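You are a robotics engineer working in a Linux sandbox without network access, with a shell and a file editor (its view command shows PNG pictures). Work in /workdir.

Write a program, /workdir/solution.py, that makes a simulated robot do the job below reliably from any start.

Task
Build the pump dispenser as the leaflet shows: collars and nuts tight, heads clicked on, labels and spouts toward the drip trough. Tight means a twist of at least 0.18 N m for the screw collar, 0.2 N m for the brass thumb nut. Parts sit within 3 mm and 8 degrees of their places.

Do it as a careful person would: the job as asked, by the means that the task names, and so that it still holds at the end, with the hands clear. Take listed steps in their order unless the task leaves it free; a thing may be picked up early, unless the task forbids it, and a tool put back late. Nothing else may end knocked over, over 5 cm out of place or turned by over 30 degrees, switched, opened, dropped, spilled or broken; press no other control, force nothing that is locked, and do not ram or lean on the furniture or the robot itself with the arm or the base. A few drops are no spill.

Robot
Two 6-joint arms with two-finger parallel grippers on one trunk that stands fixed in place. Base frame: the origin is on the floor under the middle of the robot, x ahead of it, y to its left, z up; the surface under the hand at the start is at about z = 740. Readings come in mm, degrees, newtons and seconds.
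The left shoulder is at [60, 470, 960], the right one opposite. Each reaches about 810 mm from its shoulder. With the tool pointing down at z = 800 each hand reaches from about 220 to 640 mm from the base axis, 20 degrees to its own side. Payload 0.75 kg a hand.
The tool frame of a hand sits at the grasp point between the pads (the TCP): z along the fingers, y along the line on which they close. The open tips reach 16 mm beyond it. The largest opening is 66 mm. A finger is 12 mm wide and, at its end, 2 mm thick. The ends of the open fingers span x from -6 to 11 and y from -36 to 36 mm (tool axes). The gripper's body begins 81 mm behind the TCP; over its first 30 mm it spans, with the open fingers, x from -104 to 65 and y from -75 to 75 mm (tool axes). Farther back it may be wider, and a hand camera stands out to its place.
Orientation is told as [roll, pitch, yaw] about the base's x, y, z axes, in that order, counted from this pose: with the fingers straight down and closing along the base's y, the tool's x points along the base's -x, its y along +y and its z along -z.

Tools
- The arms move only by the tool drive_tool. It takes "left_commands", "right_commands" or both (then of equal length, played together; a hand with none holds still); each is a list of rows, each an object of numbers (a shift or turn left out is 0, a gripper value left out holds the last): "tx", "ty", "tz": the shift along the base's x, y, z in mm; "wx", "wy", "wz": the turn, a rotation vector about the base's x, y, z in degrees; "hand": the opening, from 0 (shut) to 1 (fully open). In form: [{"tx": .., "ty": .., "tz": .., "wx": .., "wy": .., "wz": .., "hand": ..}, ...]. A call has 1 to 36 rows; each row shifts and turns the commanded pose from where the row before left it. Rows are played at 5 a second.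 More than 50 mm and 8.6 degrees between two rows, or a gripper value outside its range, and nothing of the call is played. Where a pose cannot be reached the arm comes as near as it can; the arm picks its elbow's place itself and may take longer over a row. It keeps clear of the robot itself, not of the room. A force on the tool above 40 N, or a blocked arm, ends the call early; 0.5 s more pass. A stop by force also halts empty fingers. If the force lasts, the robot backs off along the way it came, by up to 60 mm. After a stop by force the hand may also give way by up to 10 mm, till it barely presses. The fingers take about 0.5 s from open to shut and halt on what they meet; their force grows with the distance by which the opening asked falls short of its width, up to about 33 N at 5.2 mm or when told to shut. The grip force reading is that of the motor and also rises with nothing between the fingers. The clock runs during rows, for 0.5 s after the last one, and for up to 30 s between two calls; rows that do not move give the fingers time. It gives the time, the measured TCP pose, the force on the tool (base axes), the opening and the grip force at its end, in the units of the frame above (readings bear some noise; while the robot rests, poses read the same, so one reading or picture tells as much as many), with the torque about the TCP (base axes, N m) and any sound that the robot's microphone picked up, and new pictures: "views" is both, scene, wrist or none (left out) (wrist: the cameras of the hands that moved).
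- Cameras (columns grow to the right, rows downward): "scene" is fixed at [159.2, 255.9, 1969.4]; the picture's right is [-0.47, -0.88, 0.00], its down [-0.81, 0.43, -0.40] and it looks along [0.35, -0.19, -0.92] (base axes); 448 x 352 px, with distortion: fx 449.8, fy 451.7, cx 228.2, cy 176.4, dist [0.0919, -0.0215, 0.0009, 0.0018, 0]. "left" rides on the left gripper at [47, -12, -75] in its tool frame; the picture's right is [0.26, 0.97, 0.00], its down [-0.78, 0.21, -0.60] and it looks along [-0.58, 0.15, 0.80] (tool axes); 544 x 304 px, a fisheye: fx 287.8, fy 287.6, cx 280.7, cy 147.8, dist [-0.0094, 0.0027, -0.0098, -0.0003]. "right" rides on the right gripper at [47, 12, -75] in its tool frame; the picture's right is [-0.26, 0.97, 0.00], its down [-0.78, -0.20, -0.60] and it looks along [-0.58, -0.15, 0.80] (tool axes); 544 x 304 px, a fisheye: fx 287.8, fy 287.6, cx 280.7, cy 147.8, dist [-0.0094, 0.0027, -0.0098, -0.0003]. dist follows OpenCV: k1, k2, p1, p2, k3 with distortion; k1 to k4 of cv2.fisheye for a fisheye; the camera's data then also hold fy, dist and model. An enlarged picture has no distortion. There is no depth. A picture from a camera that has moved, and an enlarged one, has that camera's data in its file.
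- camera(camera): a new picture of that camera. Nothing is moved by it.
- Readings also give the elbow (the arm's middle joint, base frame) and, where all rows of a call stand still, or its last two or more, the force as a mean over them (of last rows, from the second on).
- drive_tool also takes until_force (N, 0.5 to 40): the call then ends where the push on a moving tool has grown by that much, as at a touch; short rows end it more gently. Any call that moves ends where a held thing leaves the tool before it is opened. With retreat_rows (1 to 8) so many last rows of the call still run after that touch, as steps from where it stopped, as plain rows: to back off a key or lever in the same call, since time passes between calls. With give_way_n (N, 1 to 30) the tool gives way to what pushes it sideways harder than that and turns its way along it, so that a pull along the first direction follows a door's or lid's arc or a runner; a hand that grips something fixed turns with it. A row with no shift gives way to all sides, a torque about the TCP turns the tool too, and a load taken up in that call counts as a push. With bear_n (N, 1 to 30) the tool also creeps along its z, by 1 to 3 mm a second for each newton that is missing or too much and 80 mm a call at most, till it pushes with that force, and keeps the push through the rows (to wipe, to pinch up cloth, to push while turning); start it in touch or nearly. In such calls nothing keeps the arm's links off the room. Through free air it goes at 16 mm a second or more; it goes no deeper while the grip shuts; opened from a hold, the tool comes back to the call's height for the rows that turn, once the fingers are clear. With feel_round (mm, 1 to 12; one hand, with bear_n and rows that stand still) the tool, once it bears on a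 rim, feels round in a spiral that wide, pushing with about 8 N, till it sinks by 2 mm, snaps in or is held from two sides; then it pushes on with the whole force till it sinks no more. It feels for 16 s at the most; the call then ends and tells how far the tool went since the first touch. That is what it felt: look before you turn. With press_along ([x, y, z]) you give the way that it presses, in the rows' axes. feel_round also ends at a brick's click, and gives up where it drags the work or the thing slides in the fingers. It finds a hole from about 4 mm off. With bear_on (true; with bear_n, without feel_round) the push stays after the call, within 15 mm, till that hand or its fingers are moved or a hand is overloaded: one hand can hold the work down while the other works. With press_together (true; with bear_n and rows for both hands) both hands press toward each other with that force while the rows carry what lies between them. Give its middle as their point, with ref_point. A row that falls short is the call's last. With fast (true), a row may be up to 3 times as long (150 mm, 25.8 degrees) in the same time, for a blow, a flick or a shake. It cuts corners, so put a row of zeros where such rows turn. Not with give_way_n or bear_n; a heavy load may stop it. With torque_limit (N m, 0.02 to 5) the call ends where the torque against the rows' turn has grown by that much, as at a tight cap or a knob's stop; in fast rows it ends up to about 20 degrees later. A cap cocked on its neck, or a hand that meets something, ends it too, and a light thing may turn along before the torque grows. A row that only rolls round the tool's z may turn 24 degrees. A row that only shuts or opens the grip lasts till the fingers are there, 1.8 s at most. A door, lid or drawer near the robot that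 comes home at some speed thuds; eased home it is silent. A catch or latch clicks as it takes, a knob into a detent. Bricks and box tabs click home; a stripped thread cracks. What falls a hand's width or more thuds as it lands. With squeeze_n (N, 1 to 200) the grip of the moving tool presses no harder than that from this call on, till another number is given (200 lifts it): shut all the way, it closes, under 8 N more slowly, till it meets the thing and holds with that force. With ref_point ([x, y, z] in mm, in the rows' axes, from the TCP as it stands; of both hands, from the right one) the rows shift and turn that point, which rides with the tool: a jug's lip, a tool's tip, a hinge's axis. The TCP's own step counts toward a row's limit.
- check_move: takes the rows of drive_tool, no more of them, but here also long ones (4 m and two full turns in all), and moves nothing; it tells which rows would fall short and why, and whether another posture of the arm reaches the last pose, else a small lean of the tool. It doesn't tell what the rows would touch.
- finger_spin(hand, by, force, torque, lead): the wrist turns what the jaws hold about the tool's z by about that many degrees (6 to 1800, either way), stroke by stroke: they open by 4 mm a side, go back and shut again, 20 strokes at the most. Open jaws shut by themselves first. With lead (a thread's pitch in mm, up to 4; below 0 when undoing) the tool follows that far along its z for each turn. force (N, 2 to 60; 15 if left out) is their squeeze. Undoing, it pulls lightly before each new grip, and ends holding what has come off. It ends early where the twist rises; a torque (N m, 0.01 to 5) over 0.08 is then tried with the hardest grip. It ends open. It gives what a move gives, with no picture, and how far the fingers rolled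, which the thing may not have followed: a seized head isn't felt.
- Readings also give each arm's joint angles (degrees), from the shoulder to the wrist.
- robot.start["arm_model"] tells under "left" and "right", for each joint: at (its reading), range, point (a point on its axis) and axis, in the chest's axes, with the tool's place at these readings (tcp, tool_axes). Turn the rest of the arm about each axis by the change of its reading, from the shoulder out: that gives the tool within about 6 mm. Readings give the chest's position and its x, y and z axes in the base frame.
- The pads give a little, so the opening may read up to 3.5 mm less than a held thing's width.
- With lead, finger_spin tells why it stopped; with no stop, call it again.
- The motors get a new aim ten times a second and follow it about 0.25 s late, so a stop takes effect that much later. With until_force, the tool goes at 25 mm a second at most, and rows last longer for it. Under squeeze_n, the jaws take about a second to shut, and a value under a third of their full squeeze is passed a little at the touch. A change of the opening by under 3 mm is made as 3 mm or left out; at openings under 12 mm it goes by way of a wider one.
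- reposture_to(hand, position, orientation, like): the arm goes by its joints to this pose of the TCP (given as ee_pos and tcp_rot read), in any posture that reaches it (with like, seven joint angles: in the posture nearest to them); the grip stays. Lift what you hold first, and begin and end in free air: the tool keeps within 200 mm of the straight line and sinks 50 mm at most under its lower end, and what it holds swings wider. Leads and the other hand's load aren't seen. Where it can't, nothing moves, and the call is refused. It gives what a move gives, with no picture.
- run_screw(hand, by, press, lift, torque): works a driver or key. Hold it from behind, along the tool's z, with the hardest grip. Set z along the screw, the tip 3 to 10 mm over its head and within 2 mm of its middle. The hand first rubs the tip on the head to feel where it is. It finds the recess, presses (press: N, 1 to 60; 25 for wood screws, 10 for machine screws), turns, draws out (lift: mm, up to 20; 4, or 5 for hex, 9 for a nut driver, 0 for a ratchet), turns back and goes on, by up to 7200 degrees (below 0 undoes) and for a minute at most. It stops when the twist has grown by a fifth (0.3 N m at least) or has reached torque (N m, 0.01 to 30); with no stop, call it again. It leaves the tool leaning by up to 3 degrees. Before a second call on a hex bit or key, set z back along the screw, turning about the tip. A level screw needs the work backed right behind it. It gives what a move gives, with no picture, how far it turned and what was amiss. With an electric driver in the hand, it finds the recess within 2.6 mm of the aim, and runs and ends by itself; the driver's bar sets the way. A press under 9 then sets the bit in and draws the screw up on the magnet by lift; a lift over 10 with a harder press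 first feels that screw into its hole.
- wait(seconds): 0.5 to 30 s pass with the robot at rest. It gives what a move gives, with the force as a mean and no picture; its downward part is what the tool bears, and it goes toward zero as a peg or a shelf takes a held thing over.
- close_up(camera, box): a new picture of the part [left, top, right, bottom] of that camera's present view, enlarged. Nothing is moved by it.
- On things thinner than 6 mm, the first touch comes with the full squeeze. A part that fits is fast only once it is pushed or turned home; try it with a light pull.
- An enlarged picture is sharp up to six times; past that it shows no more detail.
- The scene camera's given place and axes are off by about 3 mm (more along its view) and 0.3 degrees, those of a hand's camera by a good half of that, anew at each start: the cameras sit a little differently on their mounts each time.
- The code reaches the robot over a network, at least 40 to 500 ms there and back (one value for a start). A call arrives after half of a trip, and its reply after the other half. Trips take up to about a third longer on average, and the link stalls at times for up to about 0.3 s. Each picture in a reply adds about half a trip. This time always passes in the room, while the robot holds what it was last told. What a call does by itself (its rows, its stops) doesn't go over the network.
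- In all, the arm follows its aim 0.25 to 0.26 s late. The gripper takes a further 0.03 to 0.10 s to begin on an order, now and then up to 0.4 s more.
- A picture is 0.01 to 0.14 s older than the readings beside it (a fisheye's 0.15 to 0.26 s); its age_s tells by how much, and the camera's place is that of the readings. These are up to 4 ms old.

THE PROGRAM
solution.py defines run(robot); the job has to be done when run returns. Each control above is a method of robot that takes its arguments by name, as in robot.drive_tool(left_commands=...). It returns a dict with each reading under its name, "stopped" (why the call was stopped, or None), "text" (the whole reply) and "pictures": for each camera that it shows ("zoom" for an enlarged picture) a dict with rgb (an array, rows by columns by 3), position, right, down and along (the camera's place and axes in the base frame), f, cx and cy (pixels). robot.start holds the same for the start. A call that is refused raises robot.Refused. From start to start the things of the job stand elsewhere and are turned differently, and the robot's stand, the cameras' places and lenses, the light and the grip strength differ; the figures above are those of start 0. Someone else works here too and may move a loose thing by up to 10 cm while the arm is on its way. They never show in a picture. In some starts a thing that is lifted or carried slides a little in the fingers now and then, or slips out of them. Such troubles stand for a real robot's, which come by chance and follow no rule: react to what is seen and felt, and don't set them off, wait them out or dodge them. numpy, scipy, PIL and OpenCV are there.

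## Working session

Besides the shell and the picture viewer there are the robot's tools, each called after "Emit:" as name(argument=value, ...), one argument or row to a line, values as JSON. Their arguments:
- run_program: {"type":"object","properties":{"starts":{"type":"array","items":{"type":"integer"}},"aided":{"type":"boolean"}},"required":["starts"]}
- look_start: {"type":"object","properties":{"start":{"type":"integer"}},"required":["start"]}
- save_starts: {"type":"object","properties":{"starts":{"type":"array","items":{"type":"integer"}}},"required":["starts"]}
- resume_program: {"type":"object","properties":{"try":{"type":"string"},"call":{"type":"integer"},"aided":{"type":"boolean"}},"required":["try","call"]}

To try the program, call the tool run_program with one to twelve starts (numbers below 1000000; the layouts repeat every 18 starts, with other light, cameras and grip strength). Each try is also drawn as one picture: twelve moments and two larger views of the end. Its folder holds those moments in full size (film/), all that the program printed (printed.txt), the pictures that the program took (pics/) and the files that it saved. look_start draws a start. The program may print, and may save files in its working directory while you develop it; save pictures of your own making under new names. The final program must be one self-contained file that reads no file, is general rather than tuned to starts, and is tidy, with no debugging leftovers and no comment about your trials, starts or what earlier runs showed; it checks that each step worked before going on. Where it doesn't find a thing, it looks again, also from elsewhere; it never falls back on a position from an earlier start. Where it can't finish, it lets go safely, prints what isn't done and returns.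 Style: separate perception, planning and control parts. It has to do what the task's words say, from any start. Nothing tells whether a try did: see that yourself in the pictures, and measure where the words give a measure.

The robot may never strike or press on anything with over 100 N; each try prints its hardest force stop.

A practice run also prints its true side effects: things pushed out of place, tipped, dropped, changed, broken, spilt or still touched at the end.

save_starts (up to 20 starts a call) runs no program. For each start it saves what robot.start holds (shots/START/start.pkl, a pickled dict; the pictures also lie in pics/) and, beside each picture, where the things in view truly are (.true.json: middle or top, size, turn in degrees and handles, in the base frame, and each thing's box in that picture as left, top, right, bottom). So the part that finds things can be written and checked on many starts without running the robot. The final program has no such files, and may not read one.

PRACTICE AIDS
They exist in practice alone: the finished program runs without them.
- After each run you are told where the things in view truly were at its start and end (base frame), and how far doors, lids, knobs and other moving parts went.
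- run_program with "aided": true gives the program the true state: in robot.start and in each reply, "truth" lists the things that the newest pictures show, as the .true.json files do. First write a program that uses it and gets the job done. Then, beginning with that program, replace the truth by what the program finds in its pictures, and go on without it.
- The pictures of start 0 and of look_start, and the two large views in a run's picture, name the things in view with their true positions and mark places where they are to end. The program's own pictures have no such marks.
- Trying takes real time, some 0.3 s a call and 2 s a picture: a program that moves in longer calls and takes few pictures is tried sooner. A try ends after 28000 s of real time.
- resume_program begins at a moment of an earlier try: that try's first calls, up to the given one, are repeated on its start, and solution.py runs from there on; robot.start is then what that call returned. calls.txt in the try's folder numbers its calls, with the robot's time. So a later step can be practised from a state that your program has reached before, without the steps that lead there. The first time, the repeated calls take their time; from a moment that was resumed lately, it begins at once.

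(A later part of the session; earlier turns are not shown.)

Emit:
run_program(
  starts=[88,89,91,92,93,94,95,96,99,101,102,104],
)

```text
start 88: the program ran to its end; ended at 1541 s after 919 calls; force stops 1, the hardest at 77 N; side effects: none; picture: runs/042_start88/film.png
truly, at the start (base frame, mm): dispenser stand middle [534.0, 94.0, 812.0], turned -93.0 degrees; drip trough middle [395.0, 141.0, 749.0], turned -87.0 degrees; shampoo flask middle [334.0, 169.0, 793.0], turned -79.0 degrees; dip tube middle [644.0, 432.0, 821.0], turned -97.0 degrees; conditioner flask middle [524.0, 310.0, 793.0], turned -106.0 degrees; dip tube middle [637.0, 372.0, 821.0], turned -97.0 degrees; body wash flask middle [458.0, 456.0, 793.0], turned -49.0 degrees; dip tube middle [630.0, 313.0, 821.0], turned -97.0 degrees; locking bar middle [629.0, -240.0, 762.0], turned -96.0 degrees; screw collar middle [343.0, -78.0, 748.0], turned -56.0 degrees; pump head middle [412.0, -7.0, 751.0], turned -66.0 degrees; screw collar middle [434.0, -119.0, 748.0], turned -66.0 degrees; pump head middle [510.0, -107.0, 751.0], turned -68.0 degrees; screw collar middle [544.0, -280.0, 748.0], turned -125.0 degrees; pump head middle [435.0, -229.0, 751.0], turned -87.0 degrees; brass thumb nut middle [340.0, -262.0, 747.0], turned -110.0 degrees
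truly, at the end (base frame, mm): dispenser stand middle [437.0, 246.0, 812.0], turned -85.0 degrees; drip trough middle [403.0, 244.0, 759.0], turned -85.0 degrees; shampoo flask middle [452.0, 313.0, 803.0], turned -85.0 degrees; dip tube middle [453.0, 312.0, 829.0], turned -54.0 degrees; conditioner flask middle [458.0, 248.0, 803.0], turned -86.0 degrees; dip tube middle [458.0, 248.0, 829.0], turned -176.0 degrees; body wash flask middle [464.0, 182.0, 803.0], turned -86.0 degrees; dip tube middle [464.0, 182.0, 829.0], turned -154.0 degrees; locking bar middle [458.0, 248.0, 866.0], turned -85.0 degrees; screw collar middle [464.0, 182.0, 853.0], turned 175.0 degrees; pump head middle [435.0, 311.0, 898.0], turned -84.0 degrees; screw collar middle [458.0, 248.0, 853.0], turned 56.0 degrees; pump head middle [439.0, 247.0, 897.0], turned -86.0 degrees; screw collar middle [452.0, 313.0, 853.0], turned -133.0 degrees; pump head middle [446.0, 180.0, 898.0], turned -84.0 degrees; brass thumb nut middle [468.0, 136.0, 878.0], turned 121.0 degrees
Trying again, as the left arm stopped: stopped in row 24 (left hand): the force on the tool passed its limit at 77 N (the readings are from after the stop); the commanded pose is now the measured one.
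The dispenser is built.

start 89: the program ran to its end; ended at 1593 s after 925 calls; force stops 0; side effects: none; picture: runs/042_start89/film.png
truly, at the start (base frame, mm): dispenser stand middle [538.0, 56.0, 812.0], turned -96.0 degrees; drip trough middle [410.0, 48.0, 749.0], turned -84.0 degrees; shampoo flask middle [381.0, 220.0, 793.0], turned -126.0 degrees; dip tube middle [512.0, 450.0, 821.0], turned -56.0 degrees; conditioner flask middle [432.0, 307.0, 793.0], turned -70.0 degrees; dip tube middle [545.0, 400.0, 821.0], turned -56.0 degrees; body wash flask middle [424.0, 420.0, 793.0], turned -62.0 degrees; dip tube middle [578.0, 350.0, 821.0], turned -56.0 degrees; locking bar middle [637.0, -233.0, 762.0], turned -68.0 degrees; screw collar middle [368.0, -119.0, 748.0], turned -103.0 degrees; pump head middle [503.0, -135.0, 751.0], turned -84.0 degrees; screw collar middle [430.0, -148.0, 748.0], turned -51.0 degrees; pump head middle [529.0, -185.0, 751.0], turned -85.0 degrees; screw collar middle [449.0, -225.0, 748.0], turned -99.0 degrees; pump head middle [527.0, -283.0, 751.0], turned -89.0 degrees; brass thumb nut middle [458.0, -325.0, 747.0], turned -83.0 degrees
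truly, at the end (base frame, mm): dispenser stand middle [430.0, 205.0, 812.0], turned -95.0 degrees; drip trough middle [396.0, 209.0, 759.0], turned -95.0 degrees; shampoo flask middle [456.0, 269.0, 803.0], turned -97.0 degrees; dip tube middle [456.0, 268.0, 829.0], turned -65.0 degrees; conditioner flask middle [450.0, 203.0, 803.0], turned -95.0 degrees; dip tube middle [451.0, 204.0, 829.0], turned -67.0 degrees; body wash flask middle [445.0, 137.0, 803.0], turned -96.0 degrees; dip tube middle [444.0, 137.0, 829.0], turned -53.0 degrees; locking bar middle [451.0, 202.0, 866.0], turned -95.0 degrees; screw collar middle [445.0, 137.0, 853.0], turned -6.0 degrees; pump head middle [433.0, 205.0, 897.0], turned -95.0 degrees; screw collar middle [450.0, 203.0, 853.0], turned -111.0 degrees; pump head middle [426.0, 138.0, 897.0], turned -95.0 degrees; screw collar middle [456.0, 269.0, 853.0], turned -100.0 degrees; pump head middle [438.0, 270.0, 897.0], turned -95.0 degrees; brass thumb nut middle [460.0, 314.0, 878.0], turned 173.0 degrees
The dispenser is built.

start 91: the program ran to its end; ended at 1781 s after 943 calls; force stops 0; side effects: none; picture: runs/042_start91/film.png
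truly, at the start (base frame, mm): dispenser stand middle [597.0, 42.0, 812.0], turned -108.0 degrees; drip trough middle [402.0, -23.0, 749.0], turned -66.0 degrees; shampoo flask middle [337.0, 184.0, 793.0], turned -103.0 degrees; dip tube middle [559.0, 375.0, 821.0], turned -54.0 degrees; conditioner flask middle [360.0, 314.0, 793.0], turned -118.0 degrees; dip tube middle [594.0, 326.0, 821.0], turned -54.0 degrees; body wash flask middle [452.0, 335.0, 793.0], turned -56.0 degrees; dip tube middle [629.0, 278.0, 821.0], turned -54.0 degrees; locking bar middle [604.0, -308.0, 762.0], turned -80.0 degrees; screw collar middle [306.0, -71.0, 748.0], turned -103.0 degrees; pump head middle [508.0, -144.0, 751.0], turned -104.0 degrees; screw collar middle [343.0, -187.0, 748.0], turned -125.0 degrees; pump head middle [512.0, -195.0, 751.0], turned -95.0 degrees; screw collar middle [440.0, -210.0, 748.0], turned -118.0 degrees; pump head middle [477.0, -285.0, 751.0], turned -87.0 degrees; brass thumb nut middle [449.0, -402.0, 747.0], turned -91.0 degrees
truly, at the end (base frame, mm): dispenser stand middle [432.0, 189.0, 812.0], turned -98.0 degrees; drip trough middle [398.0, 195.0, 759.0], turned -98.0 degrees; shampoo flask middle [463.0, 252.0, 803.0], turned -99.0 degrees; dip tube middle [462.0, 251.0, 829.0], turned -70.0 degrees; conditioner flask middle [453.0, 186.0, 803.0], turned -99.0 degrees; dip tube middle [453.0, 186.0, 829.0], turned -83.0 degrees; body wash flask middle [443.0, 120.0, 803.0], turned -99.0 degrees; dip tube middle [443.0, 120.0, 829.0], turned -23.0 degrees; locking bar middle [452.0, 185.0, 866.0], turned -98.0 degrees; screw collar middle [443.0, 120.0, 853.0], turned 33.0 degrees; pump head middle [425.0, 123.0, 897.0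], turned -100.0 degrees; screw collar middle [453.0, 186.0, 853.0], turned -171.0 degrees; pump head middle [435.0, 189.0, 898.0], turned -99.0 degrees; screw collar middle [463.0, 252.0, 853.0], turned -64.0 degrees; pump head middle [444.0, 254.0, 897.0], turned -100.0 degrees; brass thumb nut middle [469.0, 297.0, 878.0], turned 150.0 degrees
The dispenser is built.

start 92: the program ran to its end; ended at 1502 s after 961 calls; force stops 0; side effects: none; picture: runs/042_start92/film.png
truly, at the start (base frame, mm): dispenser stand middle [519.0, 119.0, 812.0], turned -85.0 degrees; drip trough middle [387.0, 90.0, 749.0], turned -62.0 degrees; shampoo flask middle [548.0, 372.0, 793.0], turned -76.0 degrees; dip tube middle [646.0, 431.0, 821.0], turned -89.0 degrees; conditioner flask middle [333.0, 358.0, 793.0], turned -67.0 degrees; dip tube middle [647.0, 371.0, 821.0], turned -89.0 degrees; body wash flask middle [386.0, 490.0, 793.0], turned -52.0 degrees; dip tube middle [648.0, 311.0, 821.0], turned -89.0 degrees; locking bar middle [637.0, -196.0, 762.0], turned -76.0 degrees; screw collar middle [400.0, -96.0, 748.0], turned -71.0 degrees; pump head middle [482.0, -94.0, 751.0], turned -93.0 degrees; screw collar middle [413.0, -165.0, 748.0], turned -80.0 degrees; pump head middle [481.0, -164.0, 751.0], turned -87.0 degrees; screw collar middle [487.0, -212.0, 748.0], turned -85.0 degrees; pump head middle [551.0, -210.0, 751.0], turned -80.0 degrees; brass thumb nut middle [419.0, -253.0, 747.0], turned -47.0 degrees
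truly, at the end (base frame, mm): dispenser stand middle [458.0, 291.0, 812.0], turned -72.0 degrees; drip trough middle [426.0, 281.0, 759.0], turned -72.0 degrees; shampoo flask middle [459.0, 360.0, 803.0], turned -72.0 degrees; dip tube middle [459.0, 361.0, 829.0], turned -25.0 degrees; conditioner flask middle [478.0, 297.0, 803.0], turned -73.0 degrees; body wash flask middle [499.0, 234.0, 803.0], turned -73.0 degrees; dip tube middle [499.0, 234.0, 829.0], turned -74.0 degrees; locking bar middle [477.0, 298.0, 866.0], turned -72.0 degrees; screw collar middle [478.0, 297.0, 853.0], turned 162.0 degrees; pump head middle [481.0, 229.0, 897.0], turned -73.0 degrees; screw collar middle [459.0, 360.0, 853.0], turned -21.0 degrees; pump head middle [441.0, 355.0, 897.0], turned -73.0 degrees; screw collar middle [499.0, 234.0, 853.0], turned -171.0 degrees; pump head middle [461.0, 291.0, 897.0], turned -73.0 degrees; brass thumb nut middle [444.0, 404.0, 878.0], turned 109.0 degrees; brass thumb nut middle [512.0, 190.0, 878.0], turned 140.0 degrees
Trying again, as the drip trough is not where it was.
The dispenser is built.

start 93: the program ran to its end; ended at 2052 s after 1020 calls; force stops 0; side effects: none; picture: runs/042_start93/film.png
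truly, at the start (base frame, mm): dispenser stand middle [586.0, 109.0, 812.0], turned -91.0 degrees; drip trough middle [419.0, 79.0, 749.0], turned -120.0 degrees; shampoo flask middle [476.0, 312.0, 793.0], turned -67.0 degrees; dip tube middle [660.0, 425.0, 821.0], turned -84.0 degrees; conditioner flask middle [383.0, 288.0, 793.0], turned -114.0 degrees; dip tube middle [666.0, 365.0, 821.0], turned -84.0 degrees; body wash flask middle [519.0, 458.0, 793.0], turned -75.0 degrees; dip tube middle [672.0, 305.0, 821.0], turned -84.0 degrees; locking bar middle [599.0, -230.0, 762.0], turned -96.0 degrees; screw collar middle [427.0, -58.0, 748.0], turned -101.0 degrees; pump head middle [556.0, -69.0, 751.0], turned -95.0 degrees; screw collar middle [375.0, -65.0, 748.0], turned -100.0 degrees; pump head middle [473.0, -137.0, 751.0], turned -134.0 degrees; screw collar middle [388.0, -184.0, 748.0], turned -125.0 degrees; pump head middle [455.0, -212.0, 751.0], turned -78.0 degrees; brass thumb nut middle [533.0, -282.0, 747.0], turned -128.0 degrees
truly, at the end (base frame, mm): dispenser stand middle [422.0, 221.0, 812.0], turned -91.0 degrees; drip trough middle [388.0, 223.0, 759.0], turned -91.0 degrees; shampoo flask middle [444.0, 287.0, 803.0], turned -92.0 degrees; dip tube middle [444.0, 287.0, 829.0], turned 44.0 degrees; conditioner flask middle [443.0, 221.0, 803.0], turned -92.0 degrees; dip tube middle [443.0, 221.0, 829.0], turned 30.0 degrees; body wash flask middle [442.0, 155.0, 803.0], turned -91.0 degrees; dip tube middle [443.0, 155.0, 829.0], turned -172.0 degrees; locking bar middle [443.0, 221.0, 866.0], turned -91.0 degrees; screw collar middle [442.0, 155.0, 853.0], turned 175.0 degrees; pump head middle [426.0, 288.0, 898.0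], turned -93.0 degrees; screw collar middle [443.0, 221.0, 853.0], turned 148.0 degrees; pump head middle [424.0, 154.0, 896.0], turned -86.0 degrees; screw collar middle [444.0, 287.0, 853.0], turned 128.0 degrees; pump head middle [425.0, 222.0, 897.0], turned -92.0 degrees; brass thumb nut middle [441.0, 109.0, 878.0], turned 75.0 degrees
Trying again, as the shampoo flask does not sit right.
The dispenser is built.

start 94: the program ran to its end; ended at 1665 s after 917 calls; force stops 0; side effects: none; picture: runs/042_start94/film.png
truly, at the start (base frame, mm): dispenser stand middle [580.0, 42.0, 812.0], turned -122.0 degrees; drip trough middle [393.0, 44.0, 749.0], turned -84.0 degrees; shampoo flask middle [374.0, 190.0, 793.0], turned -101.0 degrees; dip tube middle [596.0, 430.0, 821.0], turned -103.0 degrees; conditioner flask middle [564.0, 234.0, 793.0], turned -72.0 degrees; dip tube middle [582.0, 372.0, 821.0], turned -103.0 degrees; body wash flask middle [336.0, 383.0, 793.0], turned -79.0 degrees; dip tube middle [568.0, 313.0, 821.0], turned -103.0 degrees; locking bar middle [602.0, -252.0, 762.0], turned -82.0 degrees; screw collar middle [376.0, -132.0, 748.0], turned -83.0 degrees; pump head middle [519.0, -137.0, 751.0], turned -95.0 degrees; screw collar middle [445.0, -146.0, 748.0], turned -71.0 degrees; pump head middle [473.0, -209.0, 751.0], turned -104.0 degrees; screw collar middle [329.0, -241.0, 748.0], turned -73.0 degrees; pump head middle [513.0, -309.0, 751.0], turned -106.0 degrees; brass thumb nut middle [450.0, -362.0, 747.0], turned -94.0 degrees
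truly, at the end (base frame, mm): dispenser stand middle [396.0, 158.0, 812.0], turned -114.0 degrees; drip trough middle [365.0, 173.0, 759.0], turned -114.0 degrees; shampoo flask middle [441.0, 210.0, 803.0], turned -115.0 degrees; dip tube middle [388.0, 90.0, 829.0], turned -145.0 degrees; conditioner flask middle [415.0, 150.0, 803.0], turned -114.0 degrees; dip tube middle [441.0, 211.0, 829.0], turned -117.0 degrees; body wash flask middle [389.0, 90.0, 803.0], turned -116.0 degrees; dip tube middle [415.0, 150.0, 829.0], turned -137.0 degrees; locking bar middle [415.0, 150.0, 866.0], turned -114.0 degrees; screw collar middle [441.0, 210.0, 853.0], turned -32.0 degrees; pump head middle [398.0, 157.0, 897.0], turned -113.0 degrees; screw collar middle [389.0, 90.0, 853.0], turned 147.0 degrees; pump head middle [371.0, 97.0, 897.0], turned -114.0 degrees; screw collar middle [415.0, 150.0, 853.0], turned 156.0 degrees; pump head middle [425.0, 218.0, 897.0], turned -114.0 degrees; brass thumb nut middle [370.0, 47.0, 878.0], turned -65.0 degrees
The dispenser is built.

start 95: the program ran to its end; ended at 1571 s after 950 calls; force stops 0; side effects: none; picture: runs/042_start95/film.png
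truly, at the start (base frame, mm): dispenser stand middle [520.0, 39.0, 812.0], turned -94.0 degrees; drip trough middle [404.0, 86.0, 749.0], turned -93.0 degrees; shampoo flask middle [478.0, 259.0, 793.0], turned -94.0 degrees; dip tube middle [646.0, 275.0, 821.0], turned -90.0 degrees; conditioner flask middle [339.0, 258.0, 793.0], turned -97.0 degrees; dip tube middle [646.0, 215.0, 821.0], turned -90.0 degrees; body wash flask middle [348.0, 332.0, 793.0], turned -83.0 degrees; dip tube middle [647.0, 155.0, 821.0], turned -90.0 degrees; locking bar middle [608.0, -258.0, 762.0], turned -82.0 degrees; screw collar middle [345.0, -108.0, 748.0], turned -69.0 degrees; pump head middle [635.0, -62.0, 751.0], turned -99.0 degrees; screw collar middle [383.0, -191.0, 748.0], turned -83.0 degrees; pump head middle [523.0, -167.0, 751.0], turned -58.0 degrees; screw collar middle [437.0, -199.0, 748.0], turned -89.0 degrees; pump head middle [513.0, -322.0, 751.0], turned -103.0 degrees; brass thumb nut middle [324.0, -294.0, 747.0], turned -79.0 degrees
truly, at the end (base frame, mm): dispenser stand middle [462.0, 235.0, 812.0], turned -83.0 degrees; drip trough middle [429.0, 231.0, 759.0], turned -83.0 degrees; shampoo flask middle [475.0, 303.0, 803.0], turned -84.0 degrees; dip tube middle [475.0, 303.0, 829.0], turned -128.0 degrees; conditioner flask middle [483.0, 237.0, 803.0], turned -84.0 degrees; dip tube middle [482.0, 238.0, 829.0], turned 28.0 degrees; body wash flask middle [491.0, 172.0, 803.0], turned -85.0 degrees; dip tube middle [491.0, 171.0, 829.0], turned -99.0 degrees; locking bar middle [483.0, 237.0, 866.0], turned -83.0 degrees; screw collar middle [483.0, 237.0, 853.0], turned 57.0 degrees; pump head middle [464.0, 236.0, 897.0], turned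 -84.0 degrees; screw collar middle [475.0, 303.0, 853.0], turned 23.0 degrees; pump head middle [473.0, 169.0, 898.0], turned -83.0 degrees; screw collar middle [491.0, 172.0, 853.0], turned -8.0 degrees; pump head middle [457.0, 301.0, 897.0], turned -84.0 degrees; brass thumb nut middle [469.0, 349.0, 878.0], turned 112.0 degrees
Trying again, as the pump head does not sit right.
The dispenser is built.

start 96: the program ran to its end; ended at 1943 s after 974 calls; force stops 0; side effects: none; picture: runs/042_start96/film.png
truly, at the start (base frame, mm): dispenser stand middle [575.0, 65.0, 812.0], turned -82.0 degrees; drip trough middle [431.0, 36.0, 749.0], turned -104.0 degrees; shampoo flask middle [429.0, 203.0, 793.0], turned -81.0 degrees; dip tube middle [567.0, 392.0, 821.0], turned -73.0 degrees; conditioner flask middle [469.0, 299.0, 793.0], turned -62.0 degrees; dip tube middle [584.0, 335.0, 821.0], turned -73.0 degrees; body wash flask middle [459.0, 393.0, 793.0], turned -127.0 degrees; dip tube middle [602.0, 277.0, 821.0], turned -73.0 degrees; locking bar middle [617.0, -271.0, 762.0], turned -87.0 degrees; screw collar middle [390.0, -129.0, 748.0], turned -72.0 degrees; pump head middle [570.0, -110.0, 751.0], turned -102.0 degrees; screw collar middle [458.0, -164.0, 748.0], turned -66.0 degrees; pump head middle [525.0, -218.0, 751.0], turned -87.0 degrees; screw collar middle [356.0, -204.0, 748.0], turned -108.0 degrees; pump head middle [455.0, -280.0, 751.0], turned -85.0 degrees; brass thumb nut middle [421.0, -345.0, 747.0], turned -82.0 degrees
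truly, at the end (base frame, mm): dispenser stand middle [404.0, 182.0, 812.0], turned -87.0 degrees; drip trough middle [370.0, 181.0, 759.0], turned -87.0 degrees; shampoo flask middle [422.0, 249.0, 803.0], turned -89.0 degrees; dip tube middle [421.0, 248.0, 829.0], turned 164.0 degrees; conditioner flask middle [425.0, 183.0, 803.0], turned -89.0 degrees; dip tube middle [425.0, 183.0, 829.0], turned -108.0 degrees; body wash flask middle [428.0, 117.0, 803.0], turned -89.0 degrees; dip tube middle [429.0, 117.0, 829.0], turned -141.0 degrees; locking bar middle [424.0, 184.0, 866.0], turned -87.0 degrees; screw collar middle [428.0, 117.0, 853.0], turned 141.0 degrees; pump head middle [389.0, -4.0, 751.0], turned 0.0 degrees; screw collar middle [425.0, 183.0, 853.0], turned 20.0 degrees; pump head middle [311.0, 1.0, 751.0], turned -88.0 degrees; screw collar middle [422.0, 249.0, 853.0], turned -61.0 degrees; pump head middle [291.0, 60.0, 751.0], turned -86.0 degrees; brass thumb nut middle [419.0, 295.0, 878.0], turned 125.0 degrees
Trying again, as the right arm stopped: out of reach.
Trying again, as the right arm stopped: out of reach.
Trying again, as the right arm stopped: out of reach.
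Trying again, as the right arm stopped: out of reach.
Trying again, as the right arm stopped: out of reach.
Trying again, as the right arm stopped: out of reach.
Trying again, as the right arm stopped: out of reach.
Trying again, as the right arm stopped: out of reach.
Trying again, as the right arm stopped: out of reach.
Trying again, as the right arm stopped: out of reach.
Trying again, as the right arm stopped: out of reach.
Trying again, as the right arm stopped: out of reach.
Trying again, as the right arm stopped: out of reach.
Trying again, as the right arm stopped: out of reach.
Trying again, as the right arm stopped: out of reach.
Trying again, as the right arm stopped: out of reach.
Trying again, as the right arm stopped: out of reach.
Trying again, as the right arm stopped: out of reach.
Trying again, as the right arm stopped: out of reach.
Giving up, as the right arm stopped: out of reach.
Not done: pump head, pump head, pump head.

start 99: the program ran to its end; ended at 1736 s after 908 calls; force stops 0; side effects: none; picture: runs/042_start99/film.png
truly, at the start (base frame, mm): dispenser stand middle [582.0, 130.0, 812.0], turned -67.0 degrees; drip trough middle [382.0, 137.0, 749.0], turned -73.0 degrees; shampoo flask middle [349.0, 281.0, 793.0], turned -77.0 degrees; dip tube middle [657.0, 476.0, 821.0], turned -118.0 degrees; conditioner flask middle [443.0, 349.0, 793.0], turned -111.0 degrees; dip tube middle [629.0, 423.0, 821.0], turned -118.0 degrees; body wash flask middle [332.0, 439.0, 793.0], turned -79.0 degrees; dip tube middle [600.0, 370.0, 821.0], turned -118.0 degrees; locking bar middle [630.0, -169.0, 762.0], turned -97.0 degrees; screw collar middle [362.0, -54.0, 748.0], turned -98.0 degrees; pump head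 middle [437.0, -49.0, 751.0], turned -62.0 degrees; screw collar middle [447.0, -113.0, 748.0], turned -117.0 degrees; pump head middle [540.0, -144.0, 751.0], turned -68.0 degrees; screw collar middle [423.0, -179.0, 748.0], turned -59.0 degrees; pump head middle [488.0, -241.0, 751.0], turned -124.0 degrees; brass thumb nut middle [578.0, -329.0, 747.0], turned -74.0 degrees
truly, at the end (base frame, mm): dispenser stand middle [452.0, 280.0, 812.0], turned -61.0 degrees; drip trough middle [422.0, 264.0, 759.0], turned -61.0 degrees; shampoo flask middle [438.0, 348.0, 803.0], turned -61.0 degrees; dip tube middle [502.0, 233.0, 829.0], turned -17.0 degrees; conditioner flask middle [471.0, 290.0, 803.0], turned -62.0 degrees; dip tube middle [471.0, 290.0, 829.0], turned 110.0 degrees; body wash flask middle [503.0, 233.0, 803.0], turned -62.0 degrees; dip tube middle [439.0, 348.0, 829.0], turned -136.0 degrees; locking bar middle [472.0, 290.0, 866.0], turned -61.0 degrees; screw collar middle [438.0, 348.0, 853.0], turned -167.0 degrees; pump head middle [486.0, 224.0, 897.0], turned -62.0 degrees; screw collar middle [503.0, 233.0, 853.0], turned -138.0 degrees; pump head middle [455.0, 281.0, 898.0], turned -60.0 degrees; screw collar middle [471.0, 290.0, 853.0], turned 65.0 degrees; pump head middle [422.0, 339.0, 897.0], turned -62.0 degrees; brass thumb nut middle [525.0, 193.0, 878.0], turned 138.0 degrees
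The dispenser is built.

start 101: the program ran to its end; ended at 1552 s after 916 calls; force stops 0; side effects: none; picture: runs/042_start101/film.png
truly, at the start (base frame, mm): dispenser stand middle [601.0, 86.0, 812.0], turned -106.0 degrees; drip trough middle [420.0, 97.0, 749.0], turned -92.0 degrees; shampoo flask middle [341.0, 160.0, 793.0], turned -118.0 degrees; dip tube middle [617.0, 388.0, 821.0], turned -88.0 degrees; conditioner flask middle [533.0, 328.0, 793.0], turned -61.0 degrees; dip tube middle [619.0, 328.0, 821.0], turned -88.0 degrees; body wash flask middle [451.0, 304.0, 793.0], turned -85.0 degrees; dip tube middle [621.0, 268.0, 821.0], turned -88.0 degrees; locking bar middle [648.0, -272.0, 762.0], turned -65.0 degrees; screw collar middle [472.0, -71.0, 748.0], turned -74.0 degrees; pump head middle [589.0, -101.0, 751.0], turned -90.0 degrees; screw collar middle [372.0, -123.0, 748.0], turned -60.0 degrees; pump head middle [462.0, -121.0, 751.0], turned -89.0 degrees; screw collar middle [457.0, -223.0, 748.0], turned -127.0 degrees; pump head middle [484.0, -170.0, 751.0], turned -96.0 degrees; brass thumb nut middle [336.0, -213.0, 747.0], turned -127.0 degrees
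truly, at the end (base frame, mm): dispenser stand middle [398.0, 162.0, 812.0], turned -108.0 degrees; drip trough middle [366.0, 174.0, 759.0], turned -109.0 degrees; shampoo flask middle [439.0, 218.0, 803.0], turned -110.0 degrees; dip tube middle [439.0, 218.0, 829.0], turned -107.0 degrees; conditioner flask middle [418.0, 155.0, 803.0], turned -110.0 degrees; body wash flask middle [397.0, 93.0, 803.0], turned -109.0 degrees; dip tube middle [397.0, 92.0, 829.0], turned -33.0 degrees; locking bar middle [419.0, 154.0, 866.0], turned -109.0 degrees; screw collar middle [439.0, 218.0, 853.0], turned -167.0 degrees; pump head middle [422.0, 224.0, 897.0], turned -110.0 degrees; screw collar middle [397.0, 93.0, 853.0], turned -30.0 degrees; pump head middle [400.0, 161.0, 898.0], turned -109.0 degrees; screw collar middle [418.0, 155.0, 853.0], turned 112.0 degrees; pump head middle [379.0, 98.0, 898.0], turned -109.0 degrees; brass thumb nut middle [383.0, 49.0, 878.0], turned -163.0 degrees; brass thumb nut middle [454.0, 262.0, 878.0], turned -5.0 degrees
Trying again, as the screw collar is not where it was.
The dispenser is built.

start 102: the program ran to its end; ended at 1714 s after 995 calls; force stops 0; side effects: none; picture: runs/042_start102/film.png
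truly, at the start (base frame, mm): dispenser stand middle [588.0, 26.0, 812.0], turned -67.0 degrees; drip trough middle [432.0, 11.0, 749.0], turned -101.0 degrees; shampoo flask middle [383.0, 222.0, 793.0], turned -64.0 degrees; dip tube middle [660.0, 373.0, 821.0], turned -120.0 degrees; conditioner flask middle [515.0, 229.0, 793.0], turned -116.0 degrees; dip tube middle [630.0, 321.0, 821.0], turned -120.0 degrees; body wash flask middle [490.0, 296.0, 793.0], turned -94.0 degrees; dip tube middle [600.0, 269.0, 821.0], turned -120.0 degrees; locking bar middle [695.0, -278.0, 762.0], turned -103.0 degrees; screw collar middle [387.0, -130.0, 748.0], turned -86.0 degrees; pump head middle [531.0, -148.0, 751.0], turned -109.0 degrees; screw collar middle [300.0, -76.0, 748.0], turned -113.0 degrees; pump head middle [451.0, -192.0, 751.0], turned -62.0 degrees; screw collar middle [355.0, -189.0, 748.0], turned -124.0 degrees; pump head middle [555.0, -308.0, 751.0], turned -85.0 degrees; brass thumb nut middle [396.0, -359.0, 747.0], turned -127.0 degrees
truly, at the end (base frame, mm): dispenser stand middle [409.0, 225.0, 812.0], turned -57.0 degrees; drip trough middle [381.0, 208.0, 759.0], turned -57.0 degrees; shampoo flask middle [391.0, 292.0, 803.0], turned -58.0 degrees; dip tube middle [463.0, 182.0, 829.0], turned 150.0 degrees; conditioner flask middle [427.0, 237.0, 803.0], turned -59.0 degrees; body wash flask middle [463.0, 182.0, 803.0], turned -58.0 degrees; dip tube middle [391.0, 292.0, 829.0], turned 108.0 degrees; locking bar middle [427.0, 238.0, 866.0], turned -57.0 degrees; screw collar middle [427.0, 237.0, 853.0], turned 110.0 degrees; pump head middle [376.0, 282.0, 897.0], turned -57.0 degrees; screw collar middle [463.0, 182.0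, 853.0], turned -88.0 degrees; pump head middle [448.0, 172.0, 898.0], turned -57.0 degrees; screw collar middle [391.0, 292.0, 853.0], turned -89.0 degrees; pump head middle [412.0, 227.0, 898.0], turned -57.0 degrees; brass thumb nut middle [366.0, 331.0, 878.0], turned 14.0 degrees; brass thumb nut middle [488.0, 143.0, 878.0], turned 90.0 degrees
Trying again, as the thumb nut slipped out of the fingers.
Trying again, as the thumb nut is not where it was.
Trying again, as the left arm stopped: out of reach.
The dispenser is built.

start 104: the program ran to its end; ended at 1705 s after 997 calls; force stops 0; side effects: none; picture: runs/042_start104/film.png
truly, at the start (base frame, mm): dispenser stand middle [604.0, 134.0, 812.0], turned -117.0 degrees; drip trough middle [457.0, 246.0, 749.0], turned -93.0 degrees; shampoo flask middle [337.0, 256.0, 793.0], turned -85.0 degrees; dip tube middle [565.0, 463.0, 821.0], turned -68.0 degrees; conditioner flask middle [402.0, 339.0, 793.0], turned -96.0 degrees; dip tube middle [588.0, 407.0, 821.0], turned -68.0 degrees; body wash flask middle [418.0, 408.0, 793.0], turned -75.0 degrees; dip tube middle [611.0, 352.0, 821.0], turned -68.0 degrees; locking bar middle [619.0, -192.0, 762.0], turned -77.0 degrees; screw collar middle [316.0, 55.0, 748.0], turned -73.0 degrees; pump head middle [522.0, -58.0, 751.0], turned -94.0 degrees; screw collar middle [406.0, -94.0, 748.0], turned -63.0 degrees; pump head middle [414.0, -25.0, 751.0], turned -83.0 degrees; screw collar middle [349.0, -156.0, 748.0], turned -102.0 degrees; pump head middle [523.0, -142.0, 751.0], turned -64.0 degrees; brass thumb nut middle [391.0, -212.0, 747.0], turned -82.0 degrees
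truly, at the end (base frame, mm): dispenser stand middle [444.0, 209.0, 812.0], turned -120.0 degrees; drip trough middle [416.0, 227.0, 759.0], turned -120.0 degrees; shampoo flask middle [495.0, 256.0, 803.0], turned -121.0 degrees; dip tube middle [495.0, 256.0, 829.0], turned -97.0 degrees; conditioner flask middle [462.0, 199.0, 803.0], turned -122.0 degrees; dip tube middle [462.0, 199.0, 829.0], turned -108.0 degrees; body wash flask middle [429.0, 141.0, 803.0], turned -120.0 degrees; dip tube middle [429.0, 141.0, 829.0], turned -137.0 degrees; locking bar middle [462.0, 199.0, 866.0], turned -120.0 degrees; screw collar middle [462.0, 199.0, 853.0], turned -173.0 degrees; pump head middle [479.0, 265.0, 897.0], turned -119.0 degrees; screw collar middle [495.0, 256.0, 853.0], turned -58.0 degrees; pump head middle [446.0, 208.0, 897.0], turned -119.0 degrees; screw collar middle [429.0, 141.0, 853.0], turned -165.0 degrees; pump head middle [413.0, 150.0, 898.0], turned -120.0 degrees; brass thumb nut middle [519.0, 296.0, 878.0], turned -160.0 degrees
Trying again, as the body wash flask slipped out of the fingers.
Trying again, as the body wash flask slipped out of the fingers.
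Trying again, as the locking bar slipped out of the fingers.
Trying again, as the locking bar is not where it was.
Trying again, as the left arm stopped: stopped in row 16 (left hand): the held thing left the tool; the commanded pose is now the measured one.
The dispenser is built.
```

```bash
cd /workdir; ls runs/042_start96 runs/042_start88; grep -n -i "reach" runs/042_start96/calls.txt | head -8 | cut -c1-600; echo; grep -n -i "force on" runs/042_start88/calls.txt | cut -c1-600; tail -5 runs/042_start96/calls.txt | cut -c1-400; cat dev/lib.py; cat dev/foot.py; cat dev/mk.py
```

```text
runs/042_start88:
calls.txt
film
film.png
pics
printed.txt
solution.py

runs/042_start96:
calls.txt
film
film.png
pics
printed.txt
solution.py

970 1934.0 s drive_tool
971 1936.0 s drive_tool
972 1936.4 s camera
973 1941.9 s drive_tool
974 1943.3 s drive_tool
import sys,json,glob,pickle,time,os
for _f in sorted(glob.glob('/workdir/src/[a-y]_*.py')): exec(compile(open(_f).read(),_f,'exec'))
sys.path.insert(0,'/workdir/dev'); from montage import montage
np.set_printoptions(suppress=True,linewidth=200,precision=2)
def load(f):
    d=json.load(open(f.replace('.png','.json'))); d['rgb']=cv2.imread(f)[...,::-1]; return View(d)
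def overlay(sight,s=1,things=None):
    v=sight.view; im=cv2.resize(v.rgb[...,::-1],None,fx=s,fy=s,interpolation=cv2.INTER_CUBIC)
    h=cv2.resize(v.hidden.astype(np.uint8),im.shape[1::-1])>0; im[h,0]=np.minimum(im[h,0].astype(int)+50,255)
    for t in things or sight.world.all():
        seen=outline(v,sight.camera.pose,[t.body],sight.screens(t)); q=sight.quality.get(t)
        c=(255,255,0) if q is None else (0,255,0) if q>.5 else (0,0,255)
        for p in seen.pixels: cv2.circle(im,tuple(np.round(((p+.5)*s-.5)*16).astype(int)),8,c,-1,cv2.LINE_AA,4)
    return im
def truth(s):
    th={}
    for c in ('scene','left','right'):
        for t in json.load(open(f'/workdir/shots/{s%18}/pics/000_{c}.true.json'))['things']: th[(t['name'],tuple(t['centre']))]=t
    out=[]
    for t in th.values():
        P=upright(*t['centre'][:2],t['foot_top_z'][0],t['yaw']+90)
        if 'head' in t['name']: P=P@pose_of((18.5,0,0))
        out.append((t['name'],P))
    return out

_G = {k: v for k, v in globals().items() if isinstance(v, Kind) or isinstance(v, type) and v.__module__ == Kind.__module__}
class _U(pickle.Unpickler):
    def persistent_load(s, k): return None if k == 'robot' else _G[k]
def rundir(run): return sorted(glob.glob(f'/workdir/runs/{run}*'))[-1]
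def migrate(world, run):
    if int(run[:3]) > 26: return
    st = [t for t in world.things if t.kind is STAND][0]; st.local = st.local @ pose_of((3, 0, 0))
    for t in world.things:
        if t.parent is st: t.local = pose_of((-3, 0, 0)) @ t.local
        if t.handle and not hasattr(t.handle, 'release'): t.handle = t.kind.handles[0]
def sight_at(run, n):
    s, w = _U(open(f'{rundir(run)}/ck/s{n}.pkl', 'rb')).load(); migrate(s.world, run)
    s.in_plain_view = []
    s.view.lab = cv2.GaussianBlur(cv2.cvtColor(s.view.rgb.astype(np.float32) / 255, cv2.COLOR_RGB2Lab), (0, 0), 0.7)
    return s, w
def sight_numbers(run): return sorted(int(f.split('/s')[-1][:-4]) for f in glob.glob(rundir(run) + '/ck/s*.pkl'))
def replies(run):
    R = {}
    with open(rundir(run) + '/replies.pkl', 'rb') as f:
        while True:
            try: x = pickle.load(f); R[x[0]] = x[3]
            except EOFError: return R
def topview(world, im=None, col=None):
    im = np.full((330, 640, 3), 255, np.uint8) if im is None else im
    P = lambda p: (int((650 - p[1]) / 2), int((850 - p[0]) / 2))
    for h in SIDES:
        for r in (540, 700): cv2.circle(im, P(shoulder(h)), r // 2, (200, 220, 200), 1)
    cv2.rectangle(im, P(TABLE_AREA[0]), P(TABLE_AREA[1]), (180, 180, 180))
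    for t in world.all():
        for p in t.skin: cv2.circle(im, P(p), 0, col or {SHAMPOO: (0, 120, 255), BODY_WASH: (0, 150, 0), NUT: (0, 180, 220), STAND: (200, 0, 0), BAR: (0, 0, 200)}.get(t.kind, (0, 0, 0)), 1)
    return im
def replay(run, a, b, each):
    """re-tracks the recorded pictures from checkpoint a to call b"""
    job, first, name, args = _U(open(f'{rundir(run)}/ck/{a}.pkl', 'rb')).load(); R = replies(run); ns = set(sight_numbers(run)); migrate(job.world, run)
    for p, q in zip(job.places, leaflet_places(job.stand)): p.offset, p.rims, p.proud = q.offset, q.rims, q.proud
    for n in range(a + 1, b + 1):
        if n in ns:
            s, w = sight_at(run, n); w = [job.world.things[s.world.things.index(t)] for t in w]
            s2 = Sight(job.world, s.view, job.world.frames[s.world.frames.index(s.camera)]); each(n, s2, w, job, args)
        elif 'left_ee_pos' in R[n]: job.world.read(R[n])
def full(run):
    R = {}
    with open(rundir(run) + '/replies.pkl', 'rb') as f:
        while True:
            try: x = pickle.load(f); R[x[0]] = x
            except EOFError: return R

# ---------------------------------------------------------------- development harness
import pickle, time, os, traceback
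np.set_printoptions(suppress=True, linewidth=200, precision=1)
_L = dict(n=0, t=0, job=None, step=0, truth=None)
os.makedirs('ov', exist_ok=True); os.makedirs('ck', exist_ok=True)
def log(*a):
    with open('log.txt', 'a') as f: print(f"{_L['n']:4d} {_L['t']:5.0f}", *a, file=f)
def short(t): return t.kind.name.split()[0 if t.kind in FLASKS else -1][:5]
class _Proxy:
    def __init__(s, r): s._r = r; s.start = r.start; s.Refused = r.Refused
    def __getattr__(s, name):
        def f(**k):
            key = next((a for a in k if 'commands' in a), None); hand = key and _L['job'].world.hands[key[:-9]]
            if key and _L.get('drop') is not None and hand.held:
                rows, n = k[key], _L['drop']; _L['drop'] -= len(rows) + 3
                if _L['drop'] < 0:
                    _L['drop'] = None; n = min(n, len(rows) - 1, 33); w = min((hand.opening + 9) / 66, 1)
                    r = f(**{**k, key: rows[:n] + [dict(x, hand=w) for x in (rows[n:] + [{}])[:2]]})
                    log('INJECTED DROP', short(hand.held), r[hand.side + '_ee_pos'])
                    return dict(f(**{key: [dict(hand=0)]}), stopped='injected')
            elif key: _L['drop'] = None
            try: r = getattr(s._r, name)(**k)
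            except s.Refused as e: log('REFUSED', name, e); raise
            _L['n'] += 1; _L['t'] = r.get('time', _L['t']); _L['last'] = r if 'time' in r else _L.get('last')
            if r.get('truth'): _L['truth'] = r['truth']
            with open('replies.pkl', 'ab') as o: pickle.dump((_L['n'], name, k, {a: b for a, b in r.items() if a != 'pictures'}), o)
            extra = [l for l in r['text'].split('\n') if l and not l.startswith(('left_', 'right_', 'time', 'chest', 'left joints', 'right joints', 'stops so', 'truth'))]
            if extra and name not in ('camera', 'close_up'): log('  >', name, {a: b for a, b in k.items() if 'comm' not in a and name != 'reposture_to'} or '', ' | '.join(extra)[:330])
            return r
        return f
_G = {k: v for k, v in globals().items() if isinstance(v, Kind) or isinstance(v, type) and v.__module__ == Kind.__module__}
class _P(pickle.Pickler):
    def persistent_id(s, o):
        if isinstance(o, _Proxy): return 'robot'
        if isinstance(o, (Kind, type)): return next((k for k, v in _G.items() if v is o), None)
def checkpoint(name, *args):
    with open(f"ck/{_L['n']}.pkl", 'wb') as f: _P(f).dump((_L['job'], _L['step'], name, args))
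def hook(cls, name, before=None, after=None):
    old = getattr(cls, name, None)
    if old is None: return
    def new(s, *a, **k):
        x = before(s, *a, **k) if before else None
        r = old(s, *a, **k)
        if after: after(s, r, x, *a, **k)
        return r
    setattr(cls, name, new)
def _overlay(sight, s=2):
    v = sight.view; im = cv2.resize(v.rgb[..., ::-1], None, fx=s, fy=s, interpolation=cv2.INTER_CUBIC)
    for t, q in sight.quality.items():
        if t.lost: continue
        seen = outline(v, sight.camera.pose, [t.body], sight.screens(t))
        for p in seen.pixels: cv2.circle(im, tuple(np.round(((p + .5) * s - .5) * 16).astype(int)), 12, (0, 255, 0) if q > .5 else (0, 0, 255), -1, cv2.LINE_AA, 4)
    cv2.imwrite(f"ov/{_L['n']:03d}.jpg", im)
def _pre(s, *w):
    ov, s.world.overview = s.world.overview, None; lab, s.view.lab = s.view.lab, None
    with open(f"ck/s{_L['n']}.pkl", 'wb') as f: _P(f).dump((s, w))
    s.world.overview, s.view.lab = ov, lab
    return time.process_time(), {t: inverse(s.camera.pose) @ t.pose for t in w}
def _post(s, r, x, *w):
    o = ''
    for t in dict.fromkeys(w):
        d = twist_between(s.camera.pose @ x[1][t], t.pose)
        o += f" {short(t)} {s.quality.get(t, -1):.2f} d{np.linalg.norm(d[:3]):.1f}/{np.linalg.norm(d[3:]):.1f}"
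    log(f'  look {time.process_time() - x[0]:.1f}s', o, '|', ' '.join(f'{short(t)[:3]}{q * 100:.0f}' for t, q in s.quality.items() if t not in w)); _overlay(s)
hook(Sight, 'track', _pre, _post)
hook(Sight, 'find', None, lambda s, r, x, t, *a, **k: (log('  find', short(t), r and f'{s.quality[t]:.2f}', t.position.round(), round(yaw_of(t.pose)), round(tilt_of(t.pose))) if _L['step'] or not r else 0, _overlay(s, 1)))
hook(Sight, 'recall', None, lambda s, r, x, t: log('  recall', short(t), r, round(s.quality.get(t, -1), 2)) if t in s.quality else 0)
hook(Sight, 'calibrate', lambda s: s.camera.local, lambda s, r, x: log('  mount', twist_between(x, s.camera.local)))
def _went(s, r, x, postures, pace=45, opening=None, push=None, **k):
    free = push is None
    e = twist_between(tool_pose(s.side, postures[-1]), tool_pose(s.side, s.hand.joints)); d = np.linalg.norm(s.hand.position - x)
    log(f"  move {s.side[0]} {d:.0f}{'' if free else ' touch'} err", e, '' if free else _L['last'][s.side + '_ft_force'], '' if free else f'tw {s.hand.twist:.2f}')
hook(Arm, 'follow', lambda s, *a, **k: s.hand.position, _went)
hook(Arm, 'set_opening', None, lambda s, r, x, o, *a, **k: log('  opening', o, *a, s.hand.opening, _L['last'][s.side + '_gripper_force']))
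hook(Robot, 'pick', lambda s, c: log('PICK', c.hand.side, short(c.thing), c.thing.position.round(), f'cost {c.cost:.1f} tilt {180 - tilt_of(c.grip):.0f}'))
def _arm_drop(s, c):
    rng = _L.setdefault('rng', np.random.default_rng(int(abs(s.robot.start['left_ee_pos'][0]) * 10) + _L['n']))
    n = _L.setdefault('drops', {}); name = short(c.thing)
    if name in CFG.get('drop', '') and rng.random() < CFG.get('p', 40) / 100 and n.get(name, 0) < (1 if c.thing.kind in FLASKS + (BAR, TROUGH) else 2):
        n[name] = n.get(name, 0) + 1; _L['next_drop'] = int(rng.integers(3, CFG.get('rows', 20)))
hook(Robot, 'pick', _arm_drop)
hook(Robot, 'grasp', None, lambda s, r, x, c: _L.update(drop=_L.pop('next_drop', None)))
hook(Robot, 'set_down', lambda s, a, p: a.hand.held, lambda s, r, x, a, p: log('SETDOWN', x.position[:2], 'LOST' if x.lost else ''))
hook(Robot, 'drag', lambda s, st, d: log('DRAG', d.hand.side, st.position, round(yaw_of(st.pose)), d.shift, f'tilt {180 - tilt_of(d.hook):.0f} y {d.hook[1, 3]:.0f}'), lambda s, r, x, st, d: log('  stand', st.position, round(yaw_of(st.pose)), round(beyond_reach(st.pose))))
hook(Setback, '__init__', lambda s, *a: log('SETBACK', *a))
def _off(place, thing): return place.miss(thing)
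hook(Place, 'miss', None, lambda s, r, x, t: log('  miss', r, _tr(s)) if traceback.extract_stack()[-3].name != '_off' else 0)
hook(Robot, 'insert', lambda s, a, p: (log('INSERT', short(p), 'ck'), checkpoint('_ins', a, p)))
Job._ins = lambda s, a, p: (s.insert(a, p), s.fasten(p), s.check(p))
Job._fin = lambda s, p: (s.fasten(p), s.check(p))
Job.parts = property(lambda s: s.laid_out + s.tubes)
hook(Job, 'fasten', lambda s, p: (log('FINISH', short(p), 'ck', _off(p, p.thing)[:3]), checkpoint('_fin', p)))
hook(Job, 'recover', lambda s: (log('RECOVER ck', [short(t) for t in s.parts if t.lost]), checkpoint(None)) if any(t.lost or t.parent in s.world.hands.values() for t in s.parts) else 0)
hook(Robot, 'read_label', lambda s, f: yaw_of(f.pose), lambda s, r, x, f: log('  label', short(f), round(x), '->', round(yaw_of(f.pose))))
def _fatal(s, *a):
    if 'cannot be found' in a[0] or 'not found' in a[0]: raise RuntimeError(a[0])
hook(Setback, '__init__', None, lambda s, r, x, *a: _fatal(s, *a))
def _tr(place):
    c = [t for t in _L['truth'] or [] if place.kind.name in t['name'] and np.linalg.norm(t['centre'][:2] - place.pose[:2, 3]) < 35]
    return f"T {c[0]['foot_top_z'][0]:.0f} y{c[0]['yaw']:.0f} t{c[0]['tilt']:.0f}" if c else ''
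def _truth(place):
    T = {}
    for t in _L['truth'] or []: T.setdefault(t['name'], []).append(t)
    st = T.get('dispenser stand')
    if st:
        P = inverse(upright(*st[0]['centre'][:2], yaw=st[0]['yaw'] + 90))
        for n in T:
            if place.kind.name in n: log('  truth', [(apply(P, t['centre'])[:2].round(1).tolist(), t['foot_top_z'], round(wrap(t['yaw'] - st[0]['yaw']))) for t in T[n] if np.linalg.norm(apply(P, t['centre'])[:2]) < 125])
def migrate(world, run):
    if int(run[:3]) > 26: return
    st = [t for t in world.things if t.kind is STAND][0]; st.local = st.local @ pose_of((3, 0, 0))
    for t in world.things:
        if t.parent is st: t.local = pose_of((-3, 0, 0)) @ t.local
        if t.handle and not hasattr(t.handle, 'release'): t.handle = t.kind.handles[0]
def run(robot):
    robot = _Proxy(robot); name = None
    if CFG.get('resume'):
        class U(pickle.Unpickler):
            def persistent_load(s, k): return robot if k == 'robot' else _G[k]
        job, first, name, args = U(open(CFG['resume'], 'rb')).load(); _L['n'] = CFG['call']; _L['last'] = robot.start
        migrate(job.world, CFG['resume'].split('/')[3])
        for t in job.world.things:
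            if t.handle: t.handle = min(t.kind.handles, key=lambda h: np.abs(np.subtract(h.point, t.handle.point)).sum())
        for p, q in zip(job.places, leaflet_places(job.stand)): p.offset, p.rims, p.proud, p.sides, p.leeway = q.offset, q.rims, q.proud, q.sides, q.leeway
        log('resumed; drift', [np.abs(np.delete(robot.start[h + '_joint angles'], 2) - job.world.hands[h].joints).max().round(2) for h in SIDES]); job.world.read(robot.start)
    else: job, first = Job(robot), 0
    _L['job'] = job
    try:
        for i, step in enumerate(job.steps()):
            if i < first or i in CFG.get('skip', ()): continue
            _L['step'] = i; log('STEP', i, 'ck'); checkpoint(None)
            if i > CFG.get('until', 99): break
            if name and i == first:
                try: getattr(job, name)(*args); step = None
                except Setback:
                    if CFG.get('strict'): raise
            if step: job.attempt(step) if hasattr(job, 'attempt') and not CFG.get('strict') else step()
            if 2 <= i < 2 + len(job.places): p = job.places[i - 2]; log('DONE', short(p), _off(p, p.thing)); _truth(p)
    except Exception as e:
        log(traceback.format_exc()[-700:] if not isinstance(e, Setback) else 'GAVE UP'); print('FAILED', repr(e))
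    if hasattr(job, 'wind_up') and 'until' not in CFG: job.wind_up()
    log('END', *[f'{h.side} {h.calibration}' for h in job.world.hands.values()])
# mk.py final | mk.py [resume=folder:call] [until=n] [skip=a,b] [strict=1] [extra=file]
import sys,glob
src=''.join(open(f).read() for f in sorted(glob.glob('/workdir/src/*.py')))
if sys.argv[1:]==['final']: open('/workdir/solution.py','w').write(src.rstrip()+'\n'); sys.exit()
c=dict(a.split('=') for a in sys.argv[1:]); extra=open(c.pop('extra')).read() if 'extra' in c else ''
if 'resume' in c: f,n=c['resume'].split(':'); c['resume']=glob.glob(f'/workdir/runs/{f}*')[0]+f'/ck/{n}.pkl'; c['call']=int(n); open(c['resume'])
for k in ('until','p','rows'):
    if k in c: c[k]=int(c[k])
if 'skip' in c: c['skip']=[int(x) for x in c['skip'].split(',')]
s=src+f'CFG={c!r}\n'+open('/workdir/dev/foot.py').read()+extra; compile(s,'s','exec'); open('/workdir/solution.py','w').write(s)
```

View /workdir/runs/042_start96/film.png

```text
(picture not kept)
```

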